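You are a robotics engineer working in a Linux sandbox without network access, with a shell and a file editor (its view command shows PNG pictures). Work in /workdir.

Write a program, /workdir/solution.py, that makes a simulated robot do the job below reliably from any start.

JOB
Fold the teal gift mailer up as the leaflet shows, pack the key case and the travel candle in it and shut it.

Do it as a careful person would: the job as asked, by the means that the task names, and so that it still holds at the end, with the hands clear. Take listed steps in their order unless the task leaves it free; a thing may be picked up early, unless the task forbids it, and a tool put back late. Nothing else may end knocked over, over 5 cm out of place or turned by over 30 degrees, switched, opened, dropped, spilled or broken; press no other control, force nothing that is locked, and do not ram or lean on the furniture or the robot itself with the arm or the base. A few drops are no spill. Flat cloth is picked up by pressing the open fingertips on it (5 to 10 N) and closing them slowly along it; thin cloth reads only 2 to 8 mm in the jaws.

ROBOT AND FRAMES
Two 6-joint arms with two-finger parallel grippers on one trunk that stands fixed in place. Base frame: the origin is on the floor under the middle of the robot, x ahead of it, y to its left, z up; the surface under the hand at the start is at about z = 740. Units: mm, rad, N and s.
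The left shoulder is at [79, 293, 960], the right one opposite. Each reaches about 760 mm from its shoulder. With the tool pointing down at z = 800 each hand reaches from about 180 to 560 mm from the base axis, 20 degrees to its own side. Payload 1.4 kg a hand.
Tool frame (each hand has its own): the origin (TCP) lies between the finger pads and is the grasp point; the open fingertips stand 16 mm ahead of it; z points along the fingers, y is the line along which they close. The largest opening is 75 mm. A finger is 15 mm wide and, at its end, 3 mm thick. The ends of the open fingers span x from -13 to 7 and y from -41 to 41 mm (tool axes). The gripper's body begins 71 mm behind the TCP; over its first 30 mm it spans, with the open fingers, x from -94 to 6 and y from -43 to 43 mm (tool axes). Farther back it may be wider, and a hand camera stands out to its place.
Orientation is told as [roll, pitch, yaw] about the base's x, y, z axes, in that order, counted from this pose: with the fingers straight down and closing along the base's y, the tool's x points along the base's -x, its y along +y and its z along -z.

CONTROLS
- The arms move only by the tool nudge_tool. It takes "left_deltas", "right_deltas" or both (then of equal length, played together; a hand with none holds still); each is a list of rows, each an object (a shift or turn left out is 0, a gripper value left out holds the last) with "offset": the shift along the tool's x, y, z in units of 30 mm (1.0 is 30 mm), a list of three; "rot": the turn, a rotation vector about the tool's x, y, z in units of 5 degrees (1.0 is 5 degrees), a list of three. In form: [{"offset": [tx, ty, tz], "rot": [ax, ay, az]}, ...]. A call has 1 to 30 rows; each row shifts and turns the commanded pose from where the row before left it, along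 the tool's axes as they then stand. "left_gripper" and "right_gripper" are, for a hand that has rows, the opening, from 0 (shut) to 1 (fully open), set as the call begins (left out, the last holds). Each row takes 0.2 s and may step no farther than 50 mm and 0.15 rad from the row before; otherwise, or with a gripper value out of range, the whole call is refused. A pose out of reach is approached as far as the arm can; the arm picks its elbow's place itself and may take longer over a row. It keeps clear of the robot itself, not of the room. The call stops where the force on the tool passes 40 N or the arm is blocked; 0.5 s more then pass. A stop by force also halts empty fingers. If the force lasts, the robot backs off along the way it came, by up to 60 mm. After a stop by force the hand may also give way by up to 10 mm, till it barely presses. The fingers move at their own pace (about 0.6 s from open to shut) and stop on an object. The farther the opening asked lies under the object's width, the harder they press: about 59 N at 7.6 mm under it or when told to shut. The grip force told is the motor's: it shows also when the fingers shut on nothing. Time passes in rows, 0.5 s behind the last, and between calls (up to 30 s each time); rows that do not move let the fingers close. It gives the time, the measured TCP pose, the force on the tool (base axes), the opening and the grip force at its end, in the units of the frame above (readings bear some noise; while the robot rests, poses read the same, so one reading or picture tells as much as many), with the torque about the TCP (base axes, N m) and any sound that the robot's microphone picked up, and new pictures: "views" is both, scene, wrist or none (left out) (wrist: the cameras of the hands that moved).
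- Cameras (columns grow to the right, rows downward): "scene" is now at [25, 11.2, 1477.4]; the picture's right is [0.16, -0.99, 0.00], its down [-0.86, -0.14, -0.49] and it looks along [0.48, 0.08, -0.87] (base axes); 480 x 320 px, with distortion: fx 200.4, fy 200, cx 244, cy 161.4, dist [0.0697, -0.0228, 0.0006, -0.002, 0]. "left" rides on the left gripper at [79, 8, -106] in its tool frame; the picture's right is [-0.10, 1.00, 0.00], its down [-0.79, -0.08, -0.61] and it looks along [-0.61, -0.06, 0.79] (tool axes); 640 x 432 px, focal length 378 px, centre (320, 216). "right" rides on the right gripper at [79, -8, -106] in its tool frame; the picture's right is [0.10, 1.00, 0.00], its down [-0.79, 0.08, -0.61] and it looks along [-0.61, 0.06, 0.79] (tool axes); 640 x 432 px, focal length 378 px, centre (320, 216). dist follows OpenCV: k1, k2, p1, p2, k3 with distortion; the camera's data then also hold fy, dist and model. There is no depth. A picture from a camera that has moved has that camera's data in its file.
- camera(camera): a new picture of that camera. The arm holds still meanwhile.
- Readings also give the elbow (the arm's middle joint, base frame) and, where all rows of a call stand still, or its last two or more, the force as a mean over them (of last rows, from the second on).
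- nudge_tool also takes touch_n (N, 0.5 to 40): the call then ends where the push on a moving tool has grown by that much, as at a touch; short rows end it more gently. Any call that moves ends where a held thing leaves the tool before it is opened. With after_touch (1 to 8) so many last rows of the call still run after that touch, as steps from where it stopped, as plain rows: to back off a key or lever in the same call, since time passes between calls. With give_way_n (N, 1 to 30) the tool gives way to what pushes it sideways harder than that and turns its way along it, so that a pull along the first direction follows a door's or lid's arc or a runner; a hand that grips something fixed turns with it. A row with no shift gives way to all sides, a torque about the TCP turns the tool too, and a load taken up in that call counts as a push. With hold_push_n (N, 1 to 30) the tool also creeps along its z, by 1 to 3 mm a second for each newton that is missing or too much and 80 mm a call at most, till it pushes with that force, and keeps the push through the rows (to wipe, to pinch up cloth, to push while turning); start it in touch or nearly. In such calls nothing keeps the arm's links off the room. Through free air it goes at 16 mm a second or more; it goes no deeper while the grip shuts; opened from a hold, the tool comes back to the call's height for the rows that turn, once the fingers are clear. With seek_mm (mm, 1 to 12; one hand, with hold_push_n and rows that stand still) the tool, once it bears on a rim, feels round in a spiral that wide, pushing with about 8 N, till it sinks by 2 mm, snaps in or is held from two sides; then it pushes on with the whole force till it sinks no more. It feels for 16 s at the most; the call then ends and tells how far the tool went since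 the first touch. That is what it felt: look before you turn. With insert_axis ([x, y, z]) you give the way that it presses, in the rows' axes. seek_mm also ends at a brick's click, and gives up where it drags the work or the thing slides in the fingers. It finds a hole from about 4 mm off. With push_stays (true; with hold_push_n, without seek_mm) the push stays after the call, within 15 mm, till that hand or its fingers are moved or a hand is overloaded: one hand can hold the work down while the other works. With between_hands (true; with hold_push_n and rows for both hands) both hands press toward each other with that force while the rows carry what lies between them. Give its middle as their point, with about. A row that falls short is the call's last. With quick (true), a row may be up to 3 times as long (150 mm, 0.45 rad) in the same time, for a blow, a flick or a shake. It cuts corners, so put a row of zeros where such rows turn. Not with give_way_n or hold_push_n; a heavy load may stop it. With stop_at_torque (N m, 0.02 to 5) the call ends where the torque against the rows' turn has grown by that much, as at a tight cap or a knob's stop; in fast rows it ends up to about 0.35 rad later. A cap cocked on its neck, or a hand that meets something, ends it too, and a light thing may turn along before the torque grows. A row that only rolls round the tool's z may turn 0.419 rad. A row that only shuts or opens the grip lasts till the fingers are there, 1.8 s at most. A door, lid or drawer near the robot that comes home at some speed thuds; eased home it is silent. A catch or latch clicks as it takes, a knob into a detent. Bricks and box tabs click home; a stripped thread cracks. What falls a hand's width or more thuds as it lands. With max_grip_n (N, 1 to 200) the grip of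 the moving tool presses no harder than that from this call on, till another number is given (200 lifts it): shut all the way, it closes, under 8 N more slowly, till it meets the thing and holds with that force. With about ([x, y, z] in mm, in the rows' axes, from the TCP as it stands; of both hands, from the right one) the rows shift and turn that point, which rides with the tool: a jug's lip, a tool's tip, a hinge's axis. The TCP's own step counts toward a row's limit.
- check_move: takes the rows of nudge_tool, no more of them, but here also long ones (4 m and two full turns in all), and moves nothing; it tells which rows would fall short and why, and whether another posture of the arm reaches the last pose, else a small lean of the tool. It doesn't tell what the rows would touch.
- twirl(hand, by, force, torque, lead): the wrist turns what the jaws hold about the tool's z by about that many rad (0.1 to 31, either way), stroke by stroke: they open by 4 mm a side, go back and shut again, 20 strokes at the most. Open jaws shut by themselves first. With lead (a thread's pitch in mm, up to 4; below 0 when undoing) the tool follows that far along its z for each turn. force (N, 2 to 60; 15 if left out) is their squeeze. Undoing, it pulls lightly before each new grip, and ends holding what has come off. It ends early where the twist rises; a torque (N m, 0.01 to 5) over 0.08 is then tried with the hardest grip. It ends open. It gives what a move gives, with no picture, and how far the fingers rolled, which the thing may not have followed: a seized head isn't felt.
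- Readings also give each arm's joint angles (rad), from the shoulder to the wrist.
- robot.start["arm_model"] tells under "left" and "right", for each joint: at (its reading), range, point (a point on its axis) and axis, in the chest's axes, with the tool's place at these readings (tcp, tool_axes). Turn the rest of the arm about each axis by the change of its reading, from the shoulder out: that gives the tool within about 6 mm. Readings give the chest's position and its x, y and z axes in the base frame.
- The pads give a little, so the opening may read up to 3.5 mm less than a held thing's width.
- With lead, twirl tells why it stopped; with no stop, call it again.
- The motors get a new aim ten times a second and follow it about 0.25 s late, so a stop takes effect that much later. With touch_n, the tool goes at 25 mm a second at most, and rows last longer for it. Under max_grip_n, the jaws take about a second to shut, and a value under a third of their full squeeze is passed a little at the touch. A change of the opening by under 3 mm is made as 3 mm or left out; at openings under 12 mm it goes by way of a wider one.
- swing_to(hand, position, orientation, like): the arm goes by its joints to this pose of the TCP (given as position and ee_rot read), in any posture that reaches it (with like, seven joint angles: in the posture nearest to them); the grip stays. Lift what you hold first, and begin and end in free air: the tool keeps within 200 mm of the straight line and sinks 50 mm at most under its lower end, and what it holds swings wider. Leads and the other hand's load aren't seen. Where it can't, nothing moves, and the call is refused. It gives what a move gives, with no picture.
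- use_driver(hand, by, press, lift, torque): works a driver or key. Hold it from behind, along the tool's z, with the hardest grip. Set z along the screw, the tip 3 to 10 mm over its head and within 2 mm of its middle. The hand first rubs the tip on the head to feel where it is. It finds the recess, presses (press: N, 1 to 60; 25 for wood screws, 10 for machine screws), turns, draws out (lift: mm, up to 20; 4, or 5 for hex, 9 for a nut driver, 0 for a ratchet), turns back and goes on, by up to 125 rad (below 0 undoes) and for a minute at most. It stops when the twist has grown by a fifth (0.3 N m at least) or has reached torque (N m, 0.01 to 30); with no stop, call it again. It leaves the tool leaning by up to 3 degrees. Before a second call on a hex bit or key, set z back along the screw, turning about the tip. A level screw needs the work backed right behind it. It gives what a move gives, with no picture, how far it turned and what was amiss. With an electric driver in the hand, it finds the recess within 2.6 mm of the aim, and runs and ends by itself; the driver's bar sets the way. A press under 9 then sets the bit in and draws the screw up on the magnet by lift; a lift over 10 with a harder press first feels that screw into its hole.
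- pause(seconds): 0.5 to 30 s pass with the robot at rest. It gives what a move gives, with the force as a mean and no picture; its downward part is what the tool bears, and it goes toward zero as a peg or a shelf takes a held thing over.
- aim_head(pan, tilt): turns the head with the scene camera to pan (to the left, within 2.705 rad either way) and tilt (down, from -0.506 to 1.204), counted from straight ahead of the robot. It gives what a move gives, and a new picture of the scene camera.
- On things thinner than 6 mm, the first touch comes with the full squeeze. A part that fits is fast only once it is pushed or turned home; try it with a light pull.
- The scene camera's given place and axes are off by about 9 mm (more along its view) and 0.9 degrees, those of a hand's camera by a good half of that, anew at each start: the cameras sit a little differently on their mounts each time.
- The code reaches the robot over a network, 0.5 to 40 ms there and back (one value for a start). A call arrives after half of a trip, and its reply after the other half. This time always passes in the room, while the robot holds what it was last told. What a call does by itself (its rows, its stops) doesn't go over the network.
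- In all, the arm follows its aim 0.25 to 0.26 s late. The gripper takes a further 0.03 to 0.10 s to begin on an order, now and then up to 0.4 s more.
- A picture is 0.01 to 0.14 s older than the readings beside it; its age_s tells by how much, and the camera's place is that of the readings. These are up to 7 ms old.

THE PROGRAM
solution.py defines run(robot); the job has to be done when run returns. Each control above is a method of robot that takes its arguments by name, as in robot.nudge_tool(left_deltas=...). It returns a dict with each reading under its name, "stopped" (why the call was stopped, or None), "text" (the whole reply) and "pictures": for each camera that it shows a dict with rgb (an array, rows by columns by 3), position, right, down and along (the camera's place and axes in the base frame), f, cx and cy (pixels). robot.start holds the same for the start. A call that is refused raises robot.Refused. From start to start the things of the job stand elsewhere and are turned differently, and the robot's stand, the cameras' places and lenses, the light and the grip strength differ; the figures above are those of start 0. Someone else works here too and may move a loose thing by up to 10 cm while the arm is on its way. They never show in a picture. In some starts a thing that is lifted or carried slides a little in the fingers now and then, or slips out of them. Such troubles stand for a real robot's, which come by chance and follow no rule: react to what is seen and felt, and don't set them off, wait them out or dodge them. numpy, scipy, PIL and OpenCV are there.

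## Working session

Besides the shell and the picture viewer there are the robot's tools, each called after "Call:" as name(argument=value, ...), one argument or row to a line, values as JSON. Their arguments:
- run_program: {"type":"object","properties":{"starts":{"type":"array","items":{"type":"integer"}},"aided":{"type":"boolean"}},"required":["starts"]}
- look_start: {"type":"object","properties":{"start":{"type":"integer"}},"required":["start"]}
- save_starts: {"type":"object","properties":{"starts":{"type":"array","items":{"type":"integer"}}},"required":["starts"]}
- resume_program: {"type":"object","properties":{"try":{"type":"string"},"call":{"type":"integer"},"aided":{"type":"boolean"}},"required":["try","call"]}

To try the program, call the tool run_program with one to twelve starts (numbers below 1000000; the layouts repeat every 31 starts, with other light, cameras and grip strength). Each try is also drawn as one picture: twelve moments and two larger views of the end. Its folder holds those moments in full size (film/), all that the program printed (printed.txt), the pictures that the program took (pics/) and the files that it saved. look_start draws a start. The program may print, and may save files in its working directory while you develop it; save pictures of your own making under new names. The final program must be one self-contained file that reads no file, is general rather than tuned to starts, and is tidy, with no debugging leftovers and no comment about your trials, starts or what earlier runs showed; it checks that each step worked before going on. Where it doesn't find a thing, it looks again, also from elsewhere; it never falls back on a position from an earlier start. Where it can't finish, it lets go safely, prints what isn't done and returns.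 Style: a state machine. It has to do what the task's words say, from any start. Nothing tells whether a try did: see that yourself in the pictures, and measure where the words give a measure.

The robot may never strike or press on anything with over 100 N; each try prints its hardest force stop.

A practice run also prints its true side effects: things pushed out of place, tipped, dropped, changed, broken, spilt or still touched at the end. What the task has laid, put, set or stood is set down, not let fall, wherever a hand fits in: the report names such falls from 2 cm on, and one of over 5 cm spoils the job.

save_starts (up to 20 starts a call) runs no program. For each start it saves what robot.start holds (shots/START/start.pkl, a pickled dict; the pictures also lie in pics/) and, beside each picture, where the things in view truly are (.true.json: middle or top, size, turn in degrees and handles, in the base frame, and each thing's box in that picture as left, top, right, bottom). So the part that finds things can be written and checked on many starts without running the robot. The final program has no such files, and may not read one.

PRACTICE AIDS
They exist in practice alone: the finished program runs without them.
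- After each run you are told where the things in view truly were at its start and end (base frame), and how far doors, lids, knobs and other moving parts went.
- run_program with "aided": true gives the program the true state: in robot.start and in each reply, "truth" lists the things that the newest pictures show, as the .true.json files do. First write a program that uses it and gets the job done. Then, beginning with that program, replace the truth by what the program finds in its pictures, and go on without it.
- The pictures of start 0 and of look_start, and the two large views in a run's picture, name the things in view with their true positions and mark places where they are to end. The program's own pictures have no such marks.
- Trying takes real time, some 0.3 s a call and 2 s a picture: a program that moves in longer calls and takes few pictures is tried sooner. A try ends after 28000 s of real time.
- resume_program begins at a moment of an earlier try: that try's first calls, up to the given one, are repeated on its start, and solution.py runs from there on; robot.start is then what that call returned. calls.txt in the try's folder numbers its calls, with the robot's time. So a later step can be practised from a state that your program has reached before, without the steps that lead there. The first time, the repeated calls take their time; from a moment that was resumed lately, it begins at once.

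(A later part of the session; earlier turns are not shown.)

```bash
cd /workdir; wc -l dev/*.py; cat dev/mk.sh; cat dev/x.py
```

```text
    68 dev/dbg.py
    89 dev/dry.py
    20 dev/lay.py
   312 dev/lib_arm.py
   176 dev/lib_fit.py
   196 dev/lib_geom.py
   460 dev/lib_job.py
   279 dev/lib_open.py
   230 dev/lib_run.py
   168 dev/lib_see.py
    16 dev/report.py
    16 dev/show.py
     2 dev/x.py
    10 dev/zoom.py
  2042 total
#!/bin/bash
# mk.sh exp.py : library + debug + experiment -> solution.py
cd /workdir; cat dev/lib_geom.py dev/lib_see.py dev/lib_fit.py dev/lib_arm.py dev/lib_open.py dev/lib_job.py $(ls dev/lib_run.py 2>/dev/null) dev/dbg.py $1 > solution.py; python3 -m py_compile solution.py
def experiment(j):
    j.run()
```

```bash
cd /workdir; cat dev/lib_job.py | head -500
```

```text
# ---------------------------------------------------------------- the job



def crease_moment(angle, length):
    """About what it takes to fold a fresh crease this far, in N mm."""
    return length * np.interp(angle, (0, 20, 40, 90, 135), (0, 1.3, 1.7, 1.2, 0.9))


def tangent(angle, size):
    """A push along a rising fold's way, as (u, w, z)."""
    return (0, *polar(size, angle + 90))


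def lid_faces(lid, tuck):
    """Where two fingertips lie on the outer faces of lid and tuck flap, as (u, z)."""
    crease = vec(51.5, 60.2) + polar(99.9, 90 + lid)
    on_tuck = polar(np.interp(tuck, (108, 124), (40, 43)), 90 + lid + tuck) + polar(1.3, lid + tuck)
    return crease - polar(24, 90 + lid) + polar(1.3, lid), crease + on_tuck


class Job(Layout):
    # ------------------------------------------------------------ common moves

    def fit_box(self, view, loose):
        """Fits the mailer's place and the angles of the loose creases to a picture. False if it doesn't fit."""
        shape = Shape(self.place, self.angles)
        for search in range(0 if not loose else 1, 3):
            shape = coarse_fit(view, shape, loose) if search else shape
            fitted, quality = fine_fit(view, shape, loose)
            self.trace('fit', fitted.place, quality, *('%.0f' % fitted.angles[name] for name in loose))
            if quality > 0.68:
                self.place = fitted.place
                self.angles.update({name: fitted.angles[name] for name in loose})
                return True
        return False

    def look_over(self, *loose):
        """Looks at the mailer while no hand holds it."""
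        if not any(self.fit_box(view, loose) for view in self.viewpoints()):
            raise Failure('the mailer is not to be made out')
        if 'lid' in loose:
            self.play(self.right.path(75).over(self.site(self.right).goal(-55, 270, 135, -76, 50), 150))
            angles, share = lid_from_side(self.body.look(self.right), Shape(self.place, self.angles))
            self.trace('side view', angles, share)
            expect(share > 0.7, 'the mailer is not to be made out from the side')
            self.angles.update(angles)

    def confirm(self, within=8):
        """Looks whether the mailer still lies where the hands expect it."""
        before = self.place
        if not self.fit_box(self.body.look(), ()) or apart(before, self.place) > within:
            raise Failure('the mailer has moved')

    def site(self, arm):
        """The arm's frame at the middle of the floor, square to the mailer."""
        return Site(arm, self.place, wrap(self.place[2], 90))

    def lid_arm(self):
        """The arm on the lid's side while the lid points sideways."""
        return self.left if abs(wrap(self.place[2])) < 90 else self.right

    def on_panel(self, site, name, x, y, off=0.0, angles=()):
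        """A point off a panel's outer face and the way into that face, both in the site's frame.
        x (counted to the panel's own side) and y tell where it lies in the flat blank."""
        (origin, axes), (R, t) = box_frame(self.place), panel_frames({**self.angles, **dict(angles)})[name]
        point = R @ vec(x * (name[1] if isinstance(name, tuple) else 1), y, -off) + t
        return site.of(origin + axes @ point), axes @ R[:, 2] @ site.axes

    def press(self, path, u, w, *turned, clear=12, force=20):
        """Adds to the path: comes down on the card from above and holds it."""
        site = self.site(path.arm)
        return path.to(site.goal(u, w, clear, *turned)).to(site.goal(u, w, 3, *turned), step=6).push((0, 0, -force))

    def lift_off(self, arm, height=12):
        return arm.path().push(NO_PUSH).shift((0, 0, height), step=12)

    def over_edge(self, path, u, edge, opening):
        corner = (-6.7, opening / 2)
        site = self.site(path.arm)
        return path.to(site.goal(u, edge + 5, 25, -14, 0, 12, corner)).to(site.goal(u, edge + 5, 5, -14, 0, 12, corner), step=10)

    def get_under(self, arm, u, edge, opening, push):
        """Brings the outer finger under the flat card's edge. One corner of the fingertip pushes on the edge
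        and lifts it by friction; the hand then rocks about that corner till the other one is underneath."""
        site, corner = self.site(arm), (-6.7, opening / 2)
        self.body.settle(arm)
        path = arm.path().to(site.goal(u, edge + 4, 0.5, -14, 0, 12, corner, (0, 0, -2)), step=2)
        path.to(site.goal(u, edge, 0.5, -14, 0, 12, corner, (0, -4, -3)), step=1).push(site.axes @ (0, -push, -3)).wait(2)
        for inward, z, yaw, lean, roll, share in ((0, 10, -14, 0, 12, 1), (0.6, 14, -14, 22, 14, 1), (1.4, 16, 8, 22, 30, 0.7),
                                                  (10, 16, 0, 15, 40, 0.2)):
            path.to(site.goal(u, edge - inward, z, yaw, lean, roll, corner, (0, -push * share, 0)), step=2.5, turn_step=3)
        self.play(path)
        self.trace('under', site.tip(corner))

    # ------------------------------------------------------------ steps

    def raise_front(self):
        holder = self.lid_arm()
        arm = self.other(holder)
        site, u, opening = self.site(arm), -42, 22
        self.play(self.press(holder.path(0), u, 135, 0, 14, 10, force=25), self.over_edge(arm.path(opening), u, 110, opening))
        self.get_under(arm, u, 110, opening, 8)

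        def on_wall(angle, push=0.0):
            return site.goal(u, *(polar(46, angle) + (51.5, 1.3)), 0, 15, 42, (0, opening / 2), tangent(angle, push))

        def sweep(start, end):
            return arm.path().to(*(on_wall(a, crease_moment(a, 170) / 46) for a in np.arange(start, end + 1, 8)), step=9)

        self.play(self.press(self.lift_off(holder, 17), u, -8, 0, 14, 25, clear=20), arm.path().to(on_wall(8), step=3))
        self.trace('held')
        self.play(sweep(14, 78).to(on_wall(55), on_wall(28), step=12))
        self.trace('half')
        self.play(self.press(self.lift_off(holder, 8), u, 33, 0, 14, 25))
        self.play(sweep(38, 142))
        self.angles['front'] = 83
        self.trace('over', site.tip((0, opening / 2)))
        self.body.pause(20)
        self.play(arm.path().to(*(on_wall(a) for a in np.linspace(135, 65, 8)), step=9).shift(site.axes @ (0, 15, 40)))
        self.trace('free')

    def raise_back(self):
        arm = self.lid_arm()
        holder = self.other(arm)
        site, hold, u, opening = self.site(arm), self.site(holder), -30, 40
        self.play(self.lift_off(arm, 30).to(site.goal(u, 262, 30, -14, 0, 12)), holder.path(0).shift((0, 0, 50)))
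        self.play(self.press(holder.path().to(hold.goal(u, -6, 100, 0, 14, 5)), u, -6, 0, 14, 5),
                  self.over_edge(arm.path(opening), u, 262.4, opening))
        self.get_under(arm, u, 262.4, opening, 6)

        def on_lid(angle, push=0.0):
            yaw, lean = (np.interp(angle, (80, 140), ends) for ends in ((0, -33), (10, 18)))
            return site.goal(u, *(polar(192, angle) + (51.5, 1.3)), yaw, lean, 45, (0, opening / 2), tangent(angle, push))

        self.play(arm.path().to(on_lid(4), step=4).to(*(on_lid(a, 1.0) for a in np.linspace(8, 70, 12)), step=24)
                  .to(*(on_lid(a) for a in np.linspace(60, 25, 6)), step=30))
        self.trace('up')
        self.play(self.press(self.lift_off(holder, 65).to(hold.goal(-120, 0, 70, -45, 14, 0), hold.goal(-150, 15, 60, -90, 20, -22)), -150, 15, -90, 20, -25))
        self.trace('held')
        self.play(arm.path().to(*(on_lid(a, 1.0) for a in np.linspace(32, 146, 19)), step=24))
        self.angles['back'] = 81
        self.trace('over', site.tip((0, opening / 2)))
        self.body.pause(20)
        self.play(arm.path().to(*(on_lid(a) for a in np.linspace(138, 72, 11)), step=24).shift(site.axes @ (0, 10, 50)))
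        self.trace('free')

    def face_front(self):
        """Takes the front wall between the fingers and turns the mailer till that wall faces the robot."""
        arm = self.lid_arm()
        holder, start = self.other(arm), self.place.copy()
        self.play(self.lift_off(holder, 25).to(self.site(holder).goal(-170, 60, 110, -60, 14, 0), Site(holder).goal(300, 330, 100, -20)))
        site = self.site(arm)
        self.play(arm.path(40).to(site.goal(-50, 60, 245, 0, 35, 45), site.goal(-50, -58, 210, 0, 35, 30), site.goal(-30, -58, 80, 0, 25))
                  .to(site.goal(-30, -57, 28, 0, 25), step=14))
        self.play(arm.path(0).to(site.goal(-30, -51.5, 28, 0, 25), step=1.5).wait(4), max_grip_n=20)
        self.trace('pinched', arm.width)
        expect(arm.width > 1, 'the front wall is not between the fingers')
        end = vec(*FRONT_ON, start[2] + wrap(-90 - start[2]))
        self.play(arm.path().to(*(Site(arm, p, site.heading + p[2] - start[2]).goal(-30, -51.5, 30, 0, 25)
                                  for p in np.linspace(start, end, 19)[1:]), step=15))
        self.place = end
        self.play(arm.path(40).wait(2).shift((0, 0, 70), step=18), max_grip_n=200)
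        self.trace('turned')

    def hold_floor(self, holder):
        site = self.site(holder)
        self.play(holder.path(0).over(site.goal(-8, 24, 80, 0, 24, 10), 95))
        self.confirm()
        self.play(self.press(holder.path(), -8, 24, 0, 24, 10, force=14))

    def stand_by(self, arm, height=110):
        """The path that takes a hand up and out to its own side."""
        return arm.path().push(NO_PUSH).over(self.site(arm).goal(-50, 220, 130, 0, 20, 10), height)

    def hands_off(self):
        self.play(*(self.stand_by(arm) for arm in self.arms))

    def ear_point(self, wall, angle, radius=38.0, height=10.0, off=4.0):
        """A point off the outer face of the ear at this angle, as (u, w, z)."""
        s = 1 if wall == 'back' else -1
        along, across = polar(1, self.angles[wall]), polar(1, self.angles[wall] + 90)
        out, inward = polar(radius, angle) + polar(off, angle - 90)
        u, z = (51.5, 1.3) + along * height + across * inward
        return s * u, 85 + out, z

    def fold_ear(self, arm, wall):
        site = self.site(arm)
        stages = np.array({'front': ((-18, 30, 30), (0, 30, 30), (45, 25, 30), (90, 20, 35), (EAR_OVER, 18, 38)),
                           'back': ((-18, 10, 45), (0, 10, 45), (45, 25, 45), (90, 35, 38), (EAR_OVER, 37, 35))}[wall], float)

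        def on_ear(angle, push=0.0):
            lean, roll = (np.interp(angle, stages[:, 0], column) for column in stages[:, 1:].T)
            point = vec(*self.ear_point(wall, angle))
            return site.goal(*point, 0, lean, roll, push=push * unit(self.ear_point(wall, angle + 1) - point))

        start = on_ear(-18)
        self.play(arm.path(0).over((start[0] + site.axes @ (0, 45, 25), *start[1:]), 70).to(start, step=18)
                  .to(*(on_ear(a, crease_moment(a, 53) / 38) for a in np.linspace(-9, EAR_OVER, 16)), step=9))
        self.trace(wall + ' ear over', site.tip())
        self.body.pause(5)
        self.angles[wall + ' ear', -arm.side] = 86
        self.play(arm.path().to(*(on_ear(a) for a in np.linspace(EAR_OVER - 12, 60, 6)), step=12).shift(site.axes @ (0, 45, 30)))
        self.trace('free')

    def hold_lid(self, holder):
        """Pinches the lid's edge from the side and stands the back wall upright with it."""
        site, lean = self.site(holder), 62

        def on_lid(angle, out=0.0, push=0.0):
            u, z = polar(103, angle) + (51.5, 1.3)
            return site.goal(u, 67 + out, z, -90 + 0.12 * out, lean, 90 - angle, push=(0, 0, -push))

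        now = self.angles['back']
        self.play(holder.path(60).over(on_lid(now, 100), 100).to(on_lid(now), step=24))
        self.body.settle(holder, within=1.5)
        self.trace('round lid', site.tip(), site.of(holder.goal[0] + TIP * holder.goal[1][:, 2]))
        self.play(holder.path(0).wait(5), max_grip_n=35)
        self.trace('pinched', holder.width)
        expect(holder.width > 1, 'the lid is not between the fingers')
        self.play(holder.path().to(on_lid(91), step=6).to(on_lid(91, 0, 6)))
        self.angles['back'] = 91
        self.trace('lid held', site.tip())

    def nudge_front(self, arm):
        site = self.site(arm)
        self.play(arm.path(0).over(site.goal(-90, 50, 48, 0, 25, 10), 110).to(site.goal(-60, 50, 48, 0, 25, 10), step=6).wait(2))
        self.trace('nudged', site.tip())
        self.play(arm.path().to(site.goal(-76, 50, 48, 0, 25, 10), step=4).shift((-10, 0, 60)))
        self.angles['front'] = 82
        self.trace('free')

    def on_flap(self, arm, angle, finger, push=0.0, radius=106):
        return self.site(arm).goal(-26, *(polar(radius, angle) + (88.2, 1.3)), 0, 25, 38, (0, finger), tangent(angle, push))

    def raise_side(self, arm):
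        site, opening = self.site(arm), 40
        self.play(self.over_edge(arm.path(opening), -26, 210.4, opening))
        self.get_under(arm, -26, 210.4, opening, 6)
        self.play(arm.path().to(self.on_flap(arm, 6, opening / 2), step=4)
                  .to(*(self.on_flap(arm, a, opening / 2, 1.2) for a in np.linspace(12, 80, 10)), step=18))
        self.trace('upright')
        self.play(arm.path().to(*(self.on_flap(arm, a, opening / 2) for a in np.linspace(68, 32, 4)), step=24).shift(site.axes @ (0, 15, 35)))
        self.angles['outer', -arm.side] = 37
        self.trace('let go')

    def roll_side(self, arm):
        site, opening = self.site(arm), 60
        inner = -opening / 2 - 2.5
        self.play(arm.path(opening).over(self.on_flap(arm, 20, inner, 0, 145), 125).to(self.on_flap(arm, 24, inner), step=15))
        self.angles['outer', -arm.side] = 90
        self.play(arm.path().to(*(self.on_flap(arm, a, inner, 1.2) for a in np.linspace(32, 90, 8)), step=16))
        self.trace('upright')
        for angles in (np.linspace(100, 135, 5), np.linspace(145, 180, 5)):
            self.play(arm.path().to(*(site.goal(-11, *(polar(np.interp(a, (90, 180), (46, 38)), a) + (83, 61)), 0, 30,
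                                                np.interp(a, (90, 180), (38, 0)), (0, -opening / 2 - 1), tangent(a, 3.5)) for a in angles), step=8))
            self.trace('rolled', site.tip((0, -opening / 2)))
        self.angles.update({('top', -arm.side): 90, ('inner', -arm.side): 30})
        self.play(arm.path().to(site.goal(-11, 105, 48, 0, 30, 0, (0, opening / 2), (0, 0, -3)), step=5))
        self.trace('down', site.tip((0, -opening / 2)))

    def roll_side_again(self, arm):
        """Stands a side up whose creases are folded already, and turns its inner wall down into the box."""
        site, rest = self.site(arm), self.angles['outer', -arm.side]

        def behind(angle, opening=75, roll=32.0, push=0.0):
            return site.goal(-11, *(polar(47, angle) + polar(1.5, angle - 90) + (88.2, 1.3)), 0, 30, roll, (0, opening / 2), tangent(angle, push))

        self.play(arm.path(75).over(behind(rest - 20), 125).to(*(behind(a, push=2.5) for a in np.linspace(rest, 90, 6)), step=8))
        self.trace('upright again', site.tip((0, 37.5)))
        self.play(arm.path(50).to(behind(90, 50, push=2)).wait(2))
        self.trace('narrowed', site.tip((0, 25)))
        self.play(arm.path().to(behind(90, 50, 0), turn_step=4))
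        self.trace('down', site.tip((0, -25)))

    def seat_tab(self, arm):
        """Draws the inner wall against the outer one, stroking it down so that its tab drops into the slot."""
        site = self.site(arm)

        def astride(opening, z, roll=0.0, clear=0.0, push=0.0):
            return site.goal(-10, 89.5 + clear + (60 - z) * np.tan(np.radians(roll)), z, 0, 30, -roll, (0, opening / 2), (0, 0, -push))

        for opening, z, push in ((48, 38, 2), (42, 27, 2), (32, 23, 0), (17, 25, -1)):
            self.play(arm.path(opening).to(astride(opening, z, 0, 1.5, push), step=4).wait(1))
            self.trace('closing', site.tip((0, -opening / 2)), arm.width)
        clicks = self.body.clicks
        for roll, push in ((7, -1), (11, 3), (14, 6), (17, 8), (20, 8), (12, 9), (19, 10)):
            self.play(arm.path().to(astride(17, 25, roll, 0, push), turn_step=1.2))
            self.trace('roll', roll, site.tip((0, -opening / 2)), arm.width)
            if self.body.clicks > clicks:
                break
        self.angles.update({('top', -arm.side): 80, ('inner', -arm.side): 99})
        self.play(arm.path(44).to(site.goal(-10, 85, 25, 0, 30, 0)).wait(2).shift((0, 0, 60), step=24))
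        self.trace('out')

    def release_lid(self, holder):
        self.play(holder.path(50).push(NO_PUSH), max_grip_n=200)
        self.trace('open')
        self.play(holder.path().shift(self.site(holder).axes @ (0, 130, 10)))
        self.trace('away')

    def press_side(self, arm):
        site = self.site(arm)
        self.play(arm.path(0).over(site.goal(-8, 84, 70, -60, 15, 0), 80).to(site.goal(-8, 84, 63, -60, 15, 0), step=3).push((0, 0, -10)).wait(2))
        self.trace('pressed', site.tip())
        self.play(self.lift_off(arm, 20))

    def hold_wall(self, holder, at):
        """Pinches the finished side wall, slides the box to this place by it and presses it on the table."""
        site = self.site(holder)
        self.play(holder.path(36).over(site.goal(-30, 85, 72, 0, 55, 0), 85).to(site.goal(-15, 85, 49, 0, 55, 0), step=14))
        self.play(holder.path(0).wait(3), max_grip_n=45)
        expect(holder.width > 4, 'the side wall is not between the fingers')
        self.slide_box(holder, at, 15)
        self.trace('wall held', self.site(holder).tip(), holder.width)
        self.confirm(30)

    def slide_box(self, holder, to, push=0.0):
        self.place = vec(*to, -90)
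        self.play(holder.path().push(NO_PUSH).to(self.site(holder).goal(-15, 85, 50, 0, 55, 0), step=14).push((0, 0, -push)))

    def release_wall(self, holder):
        self.play(holder.path().push(NO_PUSH))
        self.play(holder.path(36), max_grip_n=200)
        self.play(holder.path().shift(self.site(holder).axes @ (-30, 0, 40)))

    def fold_tuck(self, arm):
        """Pinches the tuck flap from the side and turns it about its crease."""
        site = self.site(arm)

        def on_tuck(lid, tuck, out=0.0, push=0.0):
            u, z = (51.5, 60.2) + polar(99.9, 90 + lid) + polar(34, 90 + lid + tuck)
            return site.goal(u, 52 + out, z, -90, np.interp(lid + tuck, (0, 80), (72, 86)), -lid - tuck, push=(push, 0, 0))

        now = np.clip(self.angles['lid'] + self.angles['tuck'], 0, 56)
        self.play(arm.path(40).over(on_tuck(0, now, 60), 170).to(on_tuck(0, now), step=20))
        self.play(arm.path(0).wait(3), max_grip_n=45)
        self.trace('tuck held', site.tip(), arm.width)
        for part in np.array_split(np.linspace(now, 110, 16)[1:], 3):
            expect(arm.width > 1, 'the tuck flap is not between the fingers')
            self.play(arm.path().to(*(on_tuck(-a / 11, a, 0, a / 85 + crease_moment(a, 144) / 100) for a in part), turn_step=7.5))
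            self.trace('tuck over', site.tip(), arm.width)
        self.body.pause(4)
        self.angles.update(lid=0, tuck=56)
        self.play(arm.path().to(*(on_tuck(-10 * (1 - t), 110 - 54 * t) for t in np.linspace(0, 1, 9))))
        self.play(arm.path(24), max_grip_n=200)
        self.play(arm.path().to(on_tuck(0, 56, 80)))
        self.trace('free')

    def fold_wing(self, arm):
        """Sweeps a wing flat against the lid, first with the flat of the fingers on its edge, then with their tips."""
        site, wing, rest = self.site(arm), ('wing', -arm.side), self.angles['lid']
        # wing, how far the lid gives, fingertips' place on the wing (out, up, off), yaw, lean, roll
        stages = np.array(((-25, 0, 28, 148, 10, -85, 58, 0), (0, 0, 28, 148, 10, -75, 58, 0), (25, 9, 28, 148, 10, -50, 58, 0),
                           (55, 8, 30, 150, 9, -22, 58, 0), (90, 2, 36, 156, 4, -15, 58, 8), (130, -5, 36, 156, 4, -12, 60, 25),
                           (WING_OVER, -9, 36, 156, 4, -10, 62, 32)), float)

        def on_wing(angle, push=0.0):
            lid, out, up, off, *turned = (np.interp(angle, stages[:, 0], column) for column in stages[:, 1:].T)
            point, inward = self.on_panel(site, wing, 76.9 + out, up, off, {wing: angle, 'lid': rest + lid})
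            return site.goal(*point, *turned, push=push * inward)

        start = on_wing(-25)
        self.play(arm.path(0).over((start[0] + site.axes @ (0, 50, 10), *start[1:]), 120).to(start, step=25))
        for angles in np.array_split(np.linspace(-12, WING_OVER, 20), 5):
            self.play(arm.path().to(*(on_wing(a, crease_moment(a, 90) / 42) for a in angles), step=9))
            self.angles[wing] = angles[-1]

        self.body.pause(2)
        self.angles[wing] = 93
        self.play(arm.path().to(*(on_wing(a) for a in np.linspace(WING_OVER - 14, 75, 7)), step=12).shift(site.axes @ (-30, 40, 20)))
        self.trace('free')

    def lid_goal(self, arm, point, across, roll, push=(0, 0)):
        """The goal with one fingertip at this (u, z) and the other one beside it, from the box's back to its front."""
        return self.site(arm).goal(point[0], 10, point[1], -90, np.interp(roll, (-60, -25), (44, 55)), roll, (6.5, across), (push[0], 0, push[1]))

    def tuck_in(self, arm):
        """One finger presses the tuck flap down. Both fingers then take lid and flap between them and draw the flap in
        behind the front wall, while the other hand backs the box."""
        site, holder = self.site(arm), self.other(arm)
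        hold = self.site(holder)

        def backing(lid):
            return hold.goal(np.interp(lid, (24, 34), (61, 53.3)), np.interp(lid, (8, 34), (115, 18)), 38, -35, 14, 50, (6.5, 0))

        lid, tuck = self.angles['lid'], self.angles['tuck']
        self.play(arm.path(54).over(self.lid_goal(arm, lid_faces(lid, tuck)[1] + polar(19, 45 + lid + tuck), -27, 18 - lid), 205),
                  holder.path(0).over(hold.goal(30, 180, 70, -15, 14, 35), 70).to(backing(0), backing(min(lid, 24)), backing(lid)))
        self.body.settle(arm)
        self.trace('over tuck', site.tip((6.5, -27)))
        for give, tuck, roll, push in ((0, tuck, 18, 0), (3, max(tuck, 75), 18, 1), (5, 92, 13, 2.5), (6, 108, 8, 3.5)):
            self.play(arm.path().to(self.lid_goal(arm, lid_faces(lid + give, tuck)[1], -27, roll - lid, polar(push, lid - 90)), step=5))
            self.angles.update(lid=lid + give, tuck=tuck)
            self.trace('down', lid + give, tuck, site.tip((6.5, -27)), lid_faces(lid + give, tuck)[1])
        for lid in np.linspace(min(lid + 8, 56), 68, 7):
            a, b = lid_faces(lid, 123)
            roll, push = max(-60, np.degrees(np.arctan2(b[1] - a[1], a[0] - b[0]))), polar(3.5, lid - 90) - polar(1.8, lid)
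            self.play(arm.path(BEAK).to(self.lid_goal(arm, a, BEAK / 2, roll, push), step=5, turn_step=4), holder.path().to(backing(lid)))
            self.angles.update(lid=lid, tuck=123)
            self.trace('beak', lid, site.tip((6.5, BEAK / 2)), a, arm.width, hold.tip((6.5, 0)))
        self.play(arm.path().to(self.lid_goal(arm, lid_faces(71, 0)[0], BEAK / 2, -20, (0, -3.5)), turn_step=5))
        self.angles.update(lid=70, tuck=103)
        self.trace('tuck let go', site.tip((6.5, BEAK / 2)))
        self.play(holder.path().to(backing(24), backing(0), hold.goal(30, 180, 70, -15, 14, 35)))

    def press_lid(self, arm):
        """Presses the lid home and keeps it there while its crease sets."""
        def on_lid(lid, push):
            return self.lid_goal(arm, lid_faces(lid, 0)[0], BEAK / 2, np.interp(lid, (70, 85), (-20, 10)), (0, -push))

        if not arm.goal[2].any():
            self.play(arm.path(BEAK).over(on_lid(self.angles['lid'] - 10, 0), 120))
        self.play(arm.path().to(*(on_lid(lid, 3.5) for lid in np.linspace(self.angles['lid'], 90, 4)[1:]), on_lid(90, 8), step=4))
        self.angles.update(lid=90, tuck=89)
        self.trace('shut', self.site(arm).tip((6.5, BEAK / 2)))
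        self.body.pause(10)
        self.trace('pressed', self.site(arm).tip((6.5, BEAK / 2)))
        self.play(self.lift_off(arm, 30))

    def put_in(self, arm, item, half):
        """Carries the item low over the table to the box's side, and sets it down in its left (1) or right (-1) half."""
        site = self.site(arm)

        def held(z, w=28 * half * arm.side, push=0.0):
            return site.goal(3.5 if z < 101 else -16, w, z, 0, PACKING_LEAN, push=(0, 0, -push))

        self.play(arm.path().over(held(CARRY_HEIGHT, 190), CARRY_HEIGHT))
        self.check_hold(arm, item)
        self.confirm()
        self.play(arm.path().to(held(108, 170), held(108), held(100), step=28))
        self.body.settle(arm, within=1.5)
        self.check_hold(arm, item)
        self.trace('over box', site.tip())
        self.play(arm.path().to(held(32), step=12))
        self.body.settle(arm, within=1.5, tries=2)
        self.trace('low', site.tip())
        self.play(arm.path().to(held(9, push=0.5), step=4))
        self.trace('down', site.tip(), arm.width)
        self.check_hold(arm, item)
        if site.tip()[2] > 36:
            self.play(arm.path().to(held(100), step=12).to(held(108), held(108, 190)))
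            raise Failure('the %s does not go down into the box' % item.name)
        self.let_go(arm, item.width + 6)
        self.play(arm.path().to(held(70), step=12).to(held(108), held(108, 150)))
        self.trace('packed')

    def filled_area(self):
        """How many square mm of something pale are to be seen in the box."""
        view, (origin, axes) = self.body.look(), box_frame(self.place)
        grid = plane_grid((0, 0), 72, 2.0, 20.0)[22:-13] @ axes.T + origin
        return 4 * np.sum((view.top_view(view.hue, grid) < 0.15) & (view.top_view(view.grey, grid) > 0.25))


WING_OVER = 172
EAR_OVER = 143
FRONT_ON = (420, 0)
BEAK = 38
```

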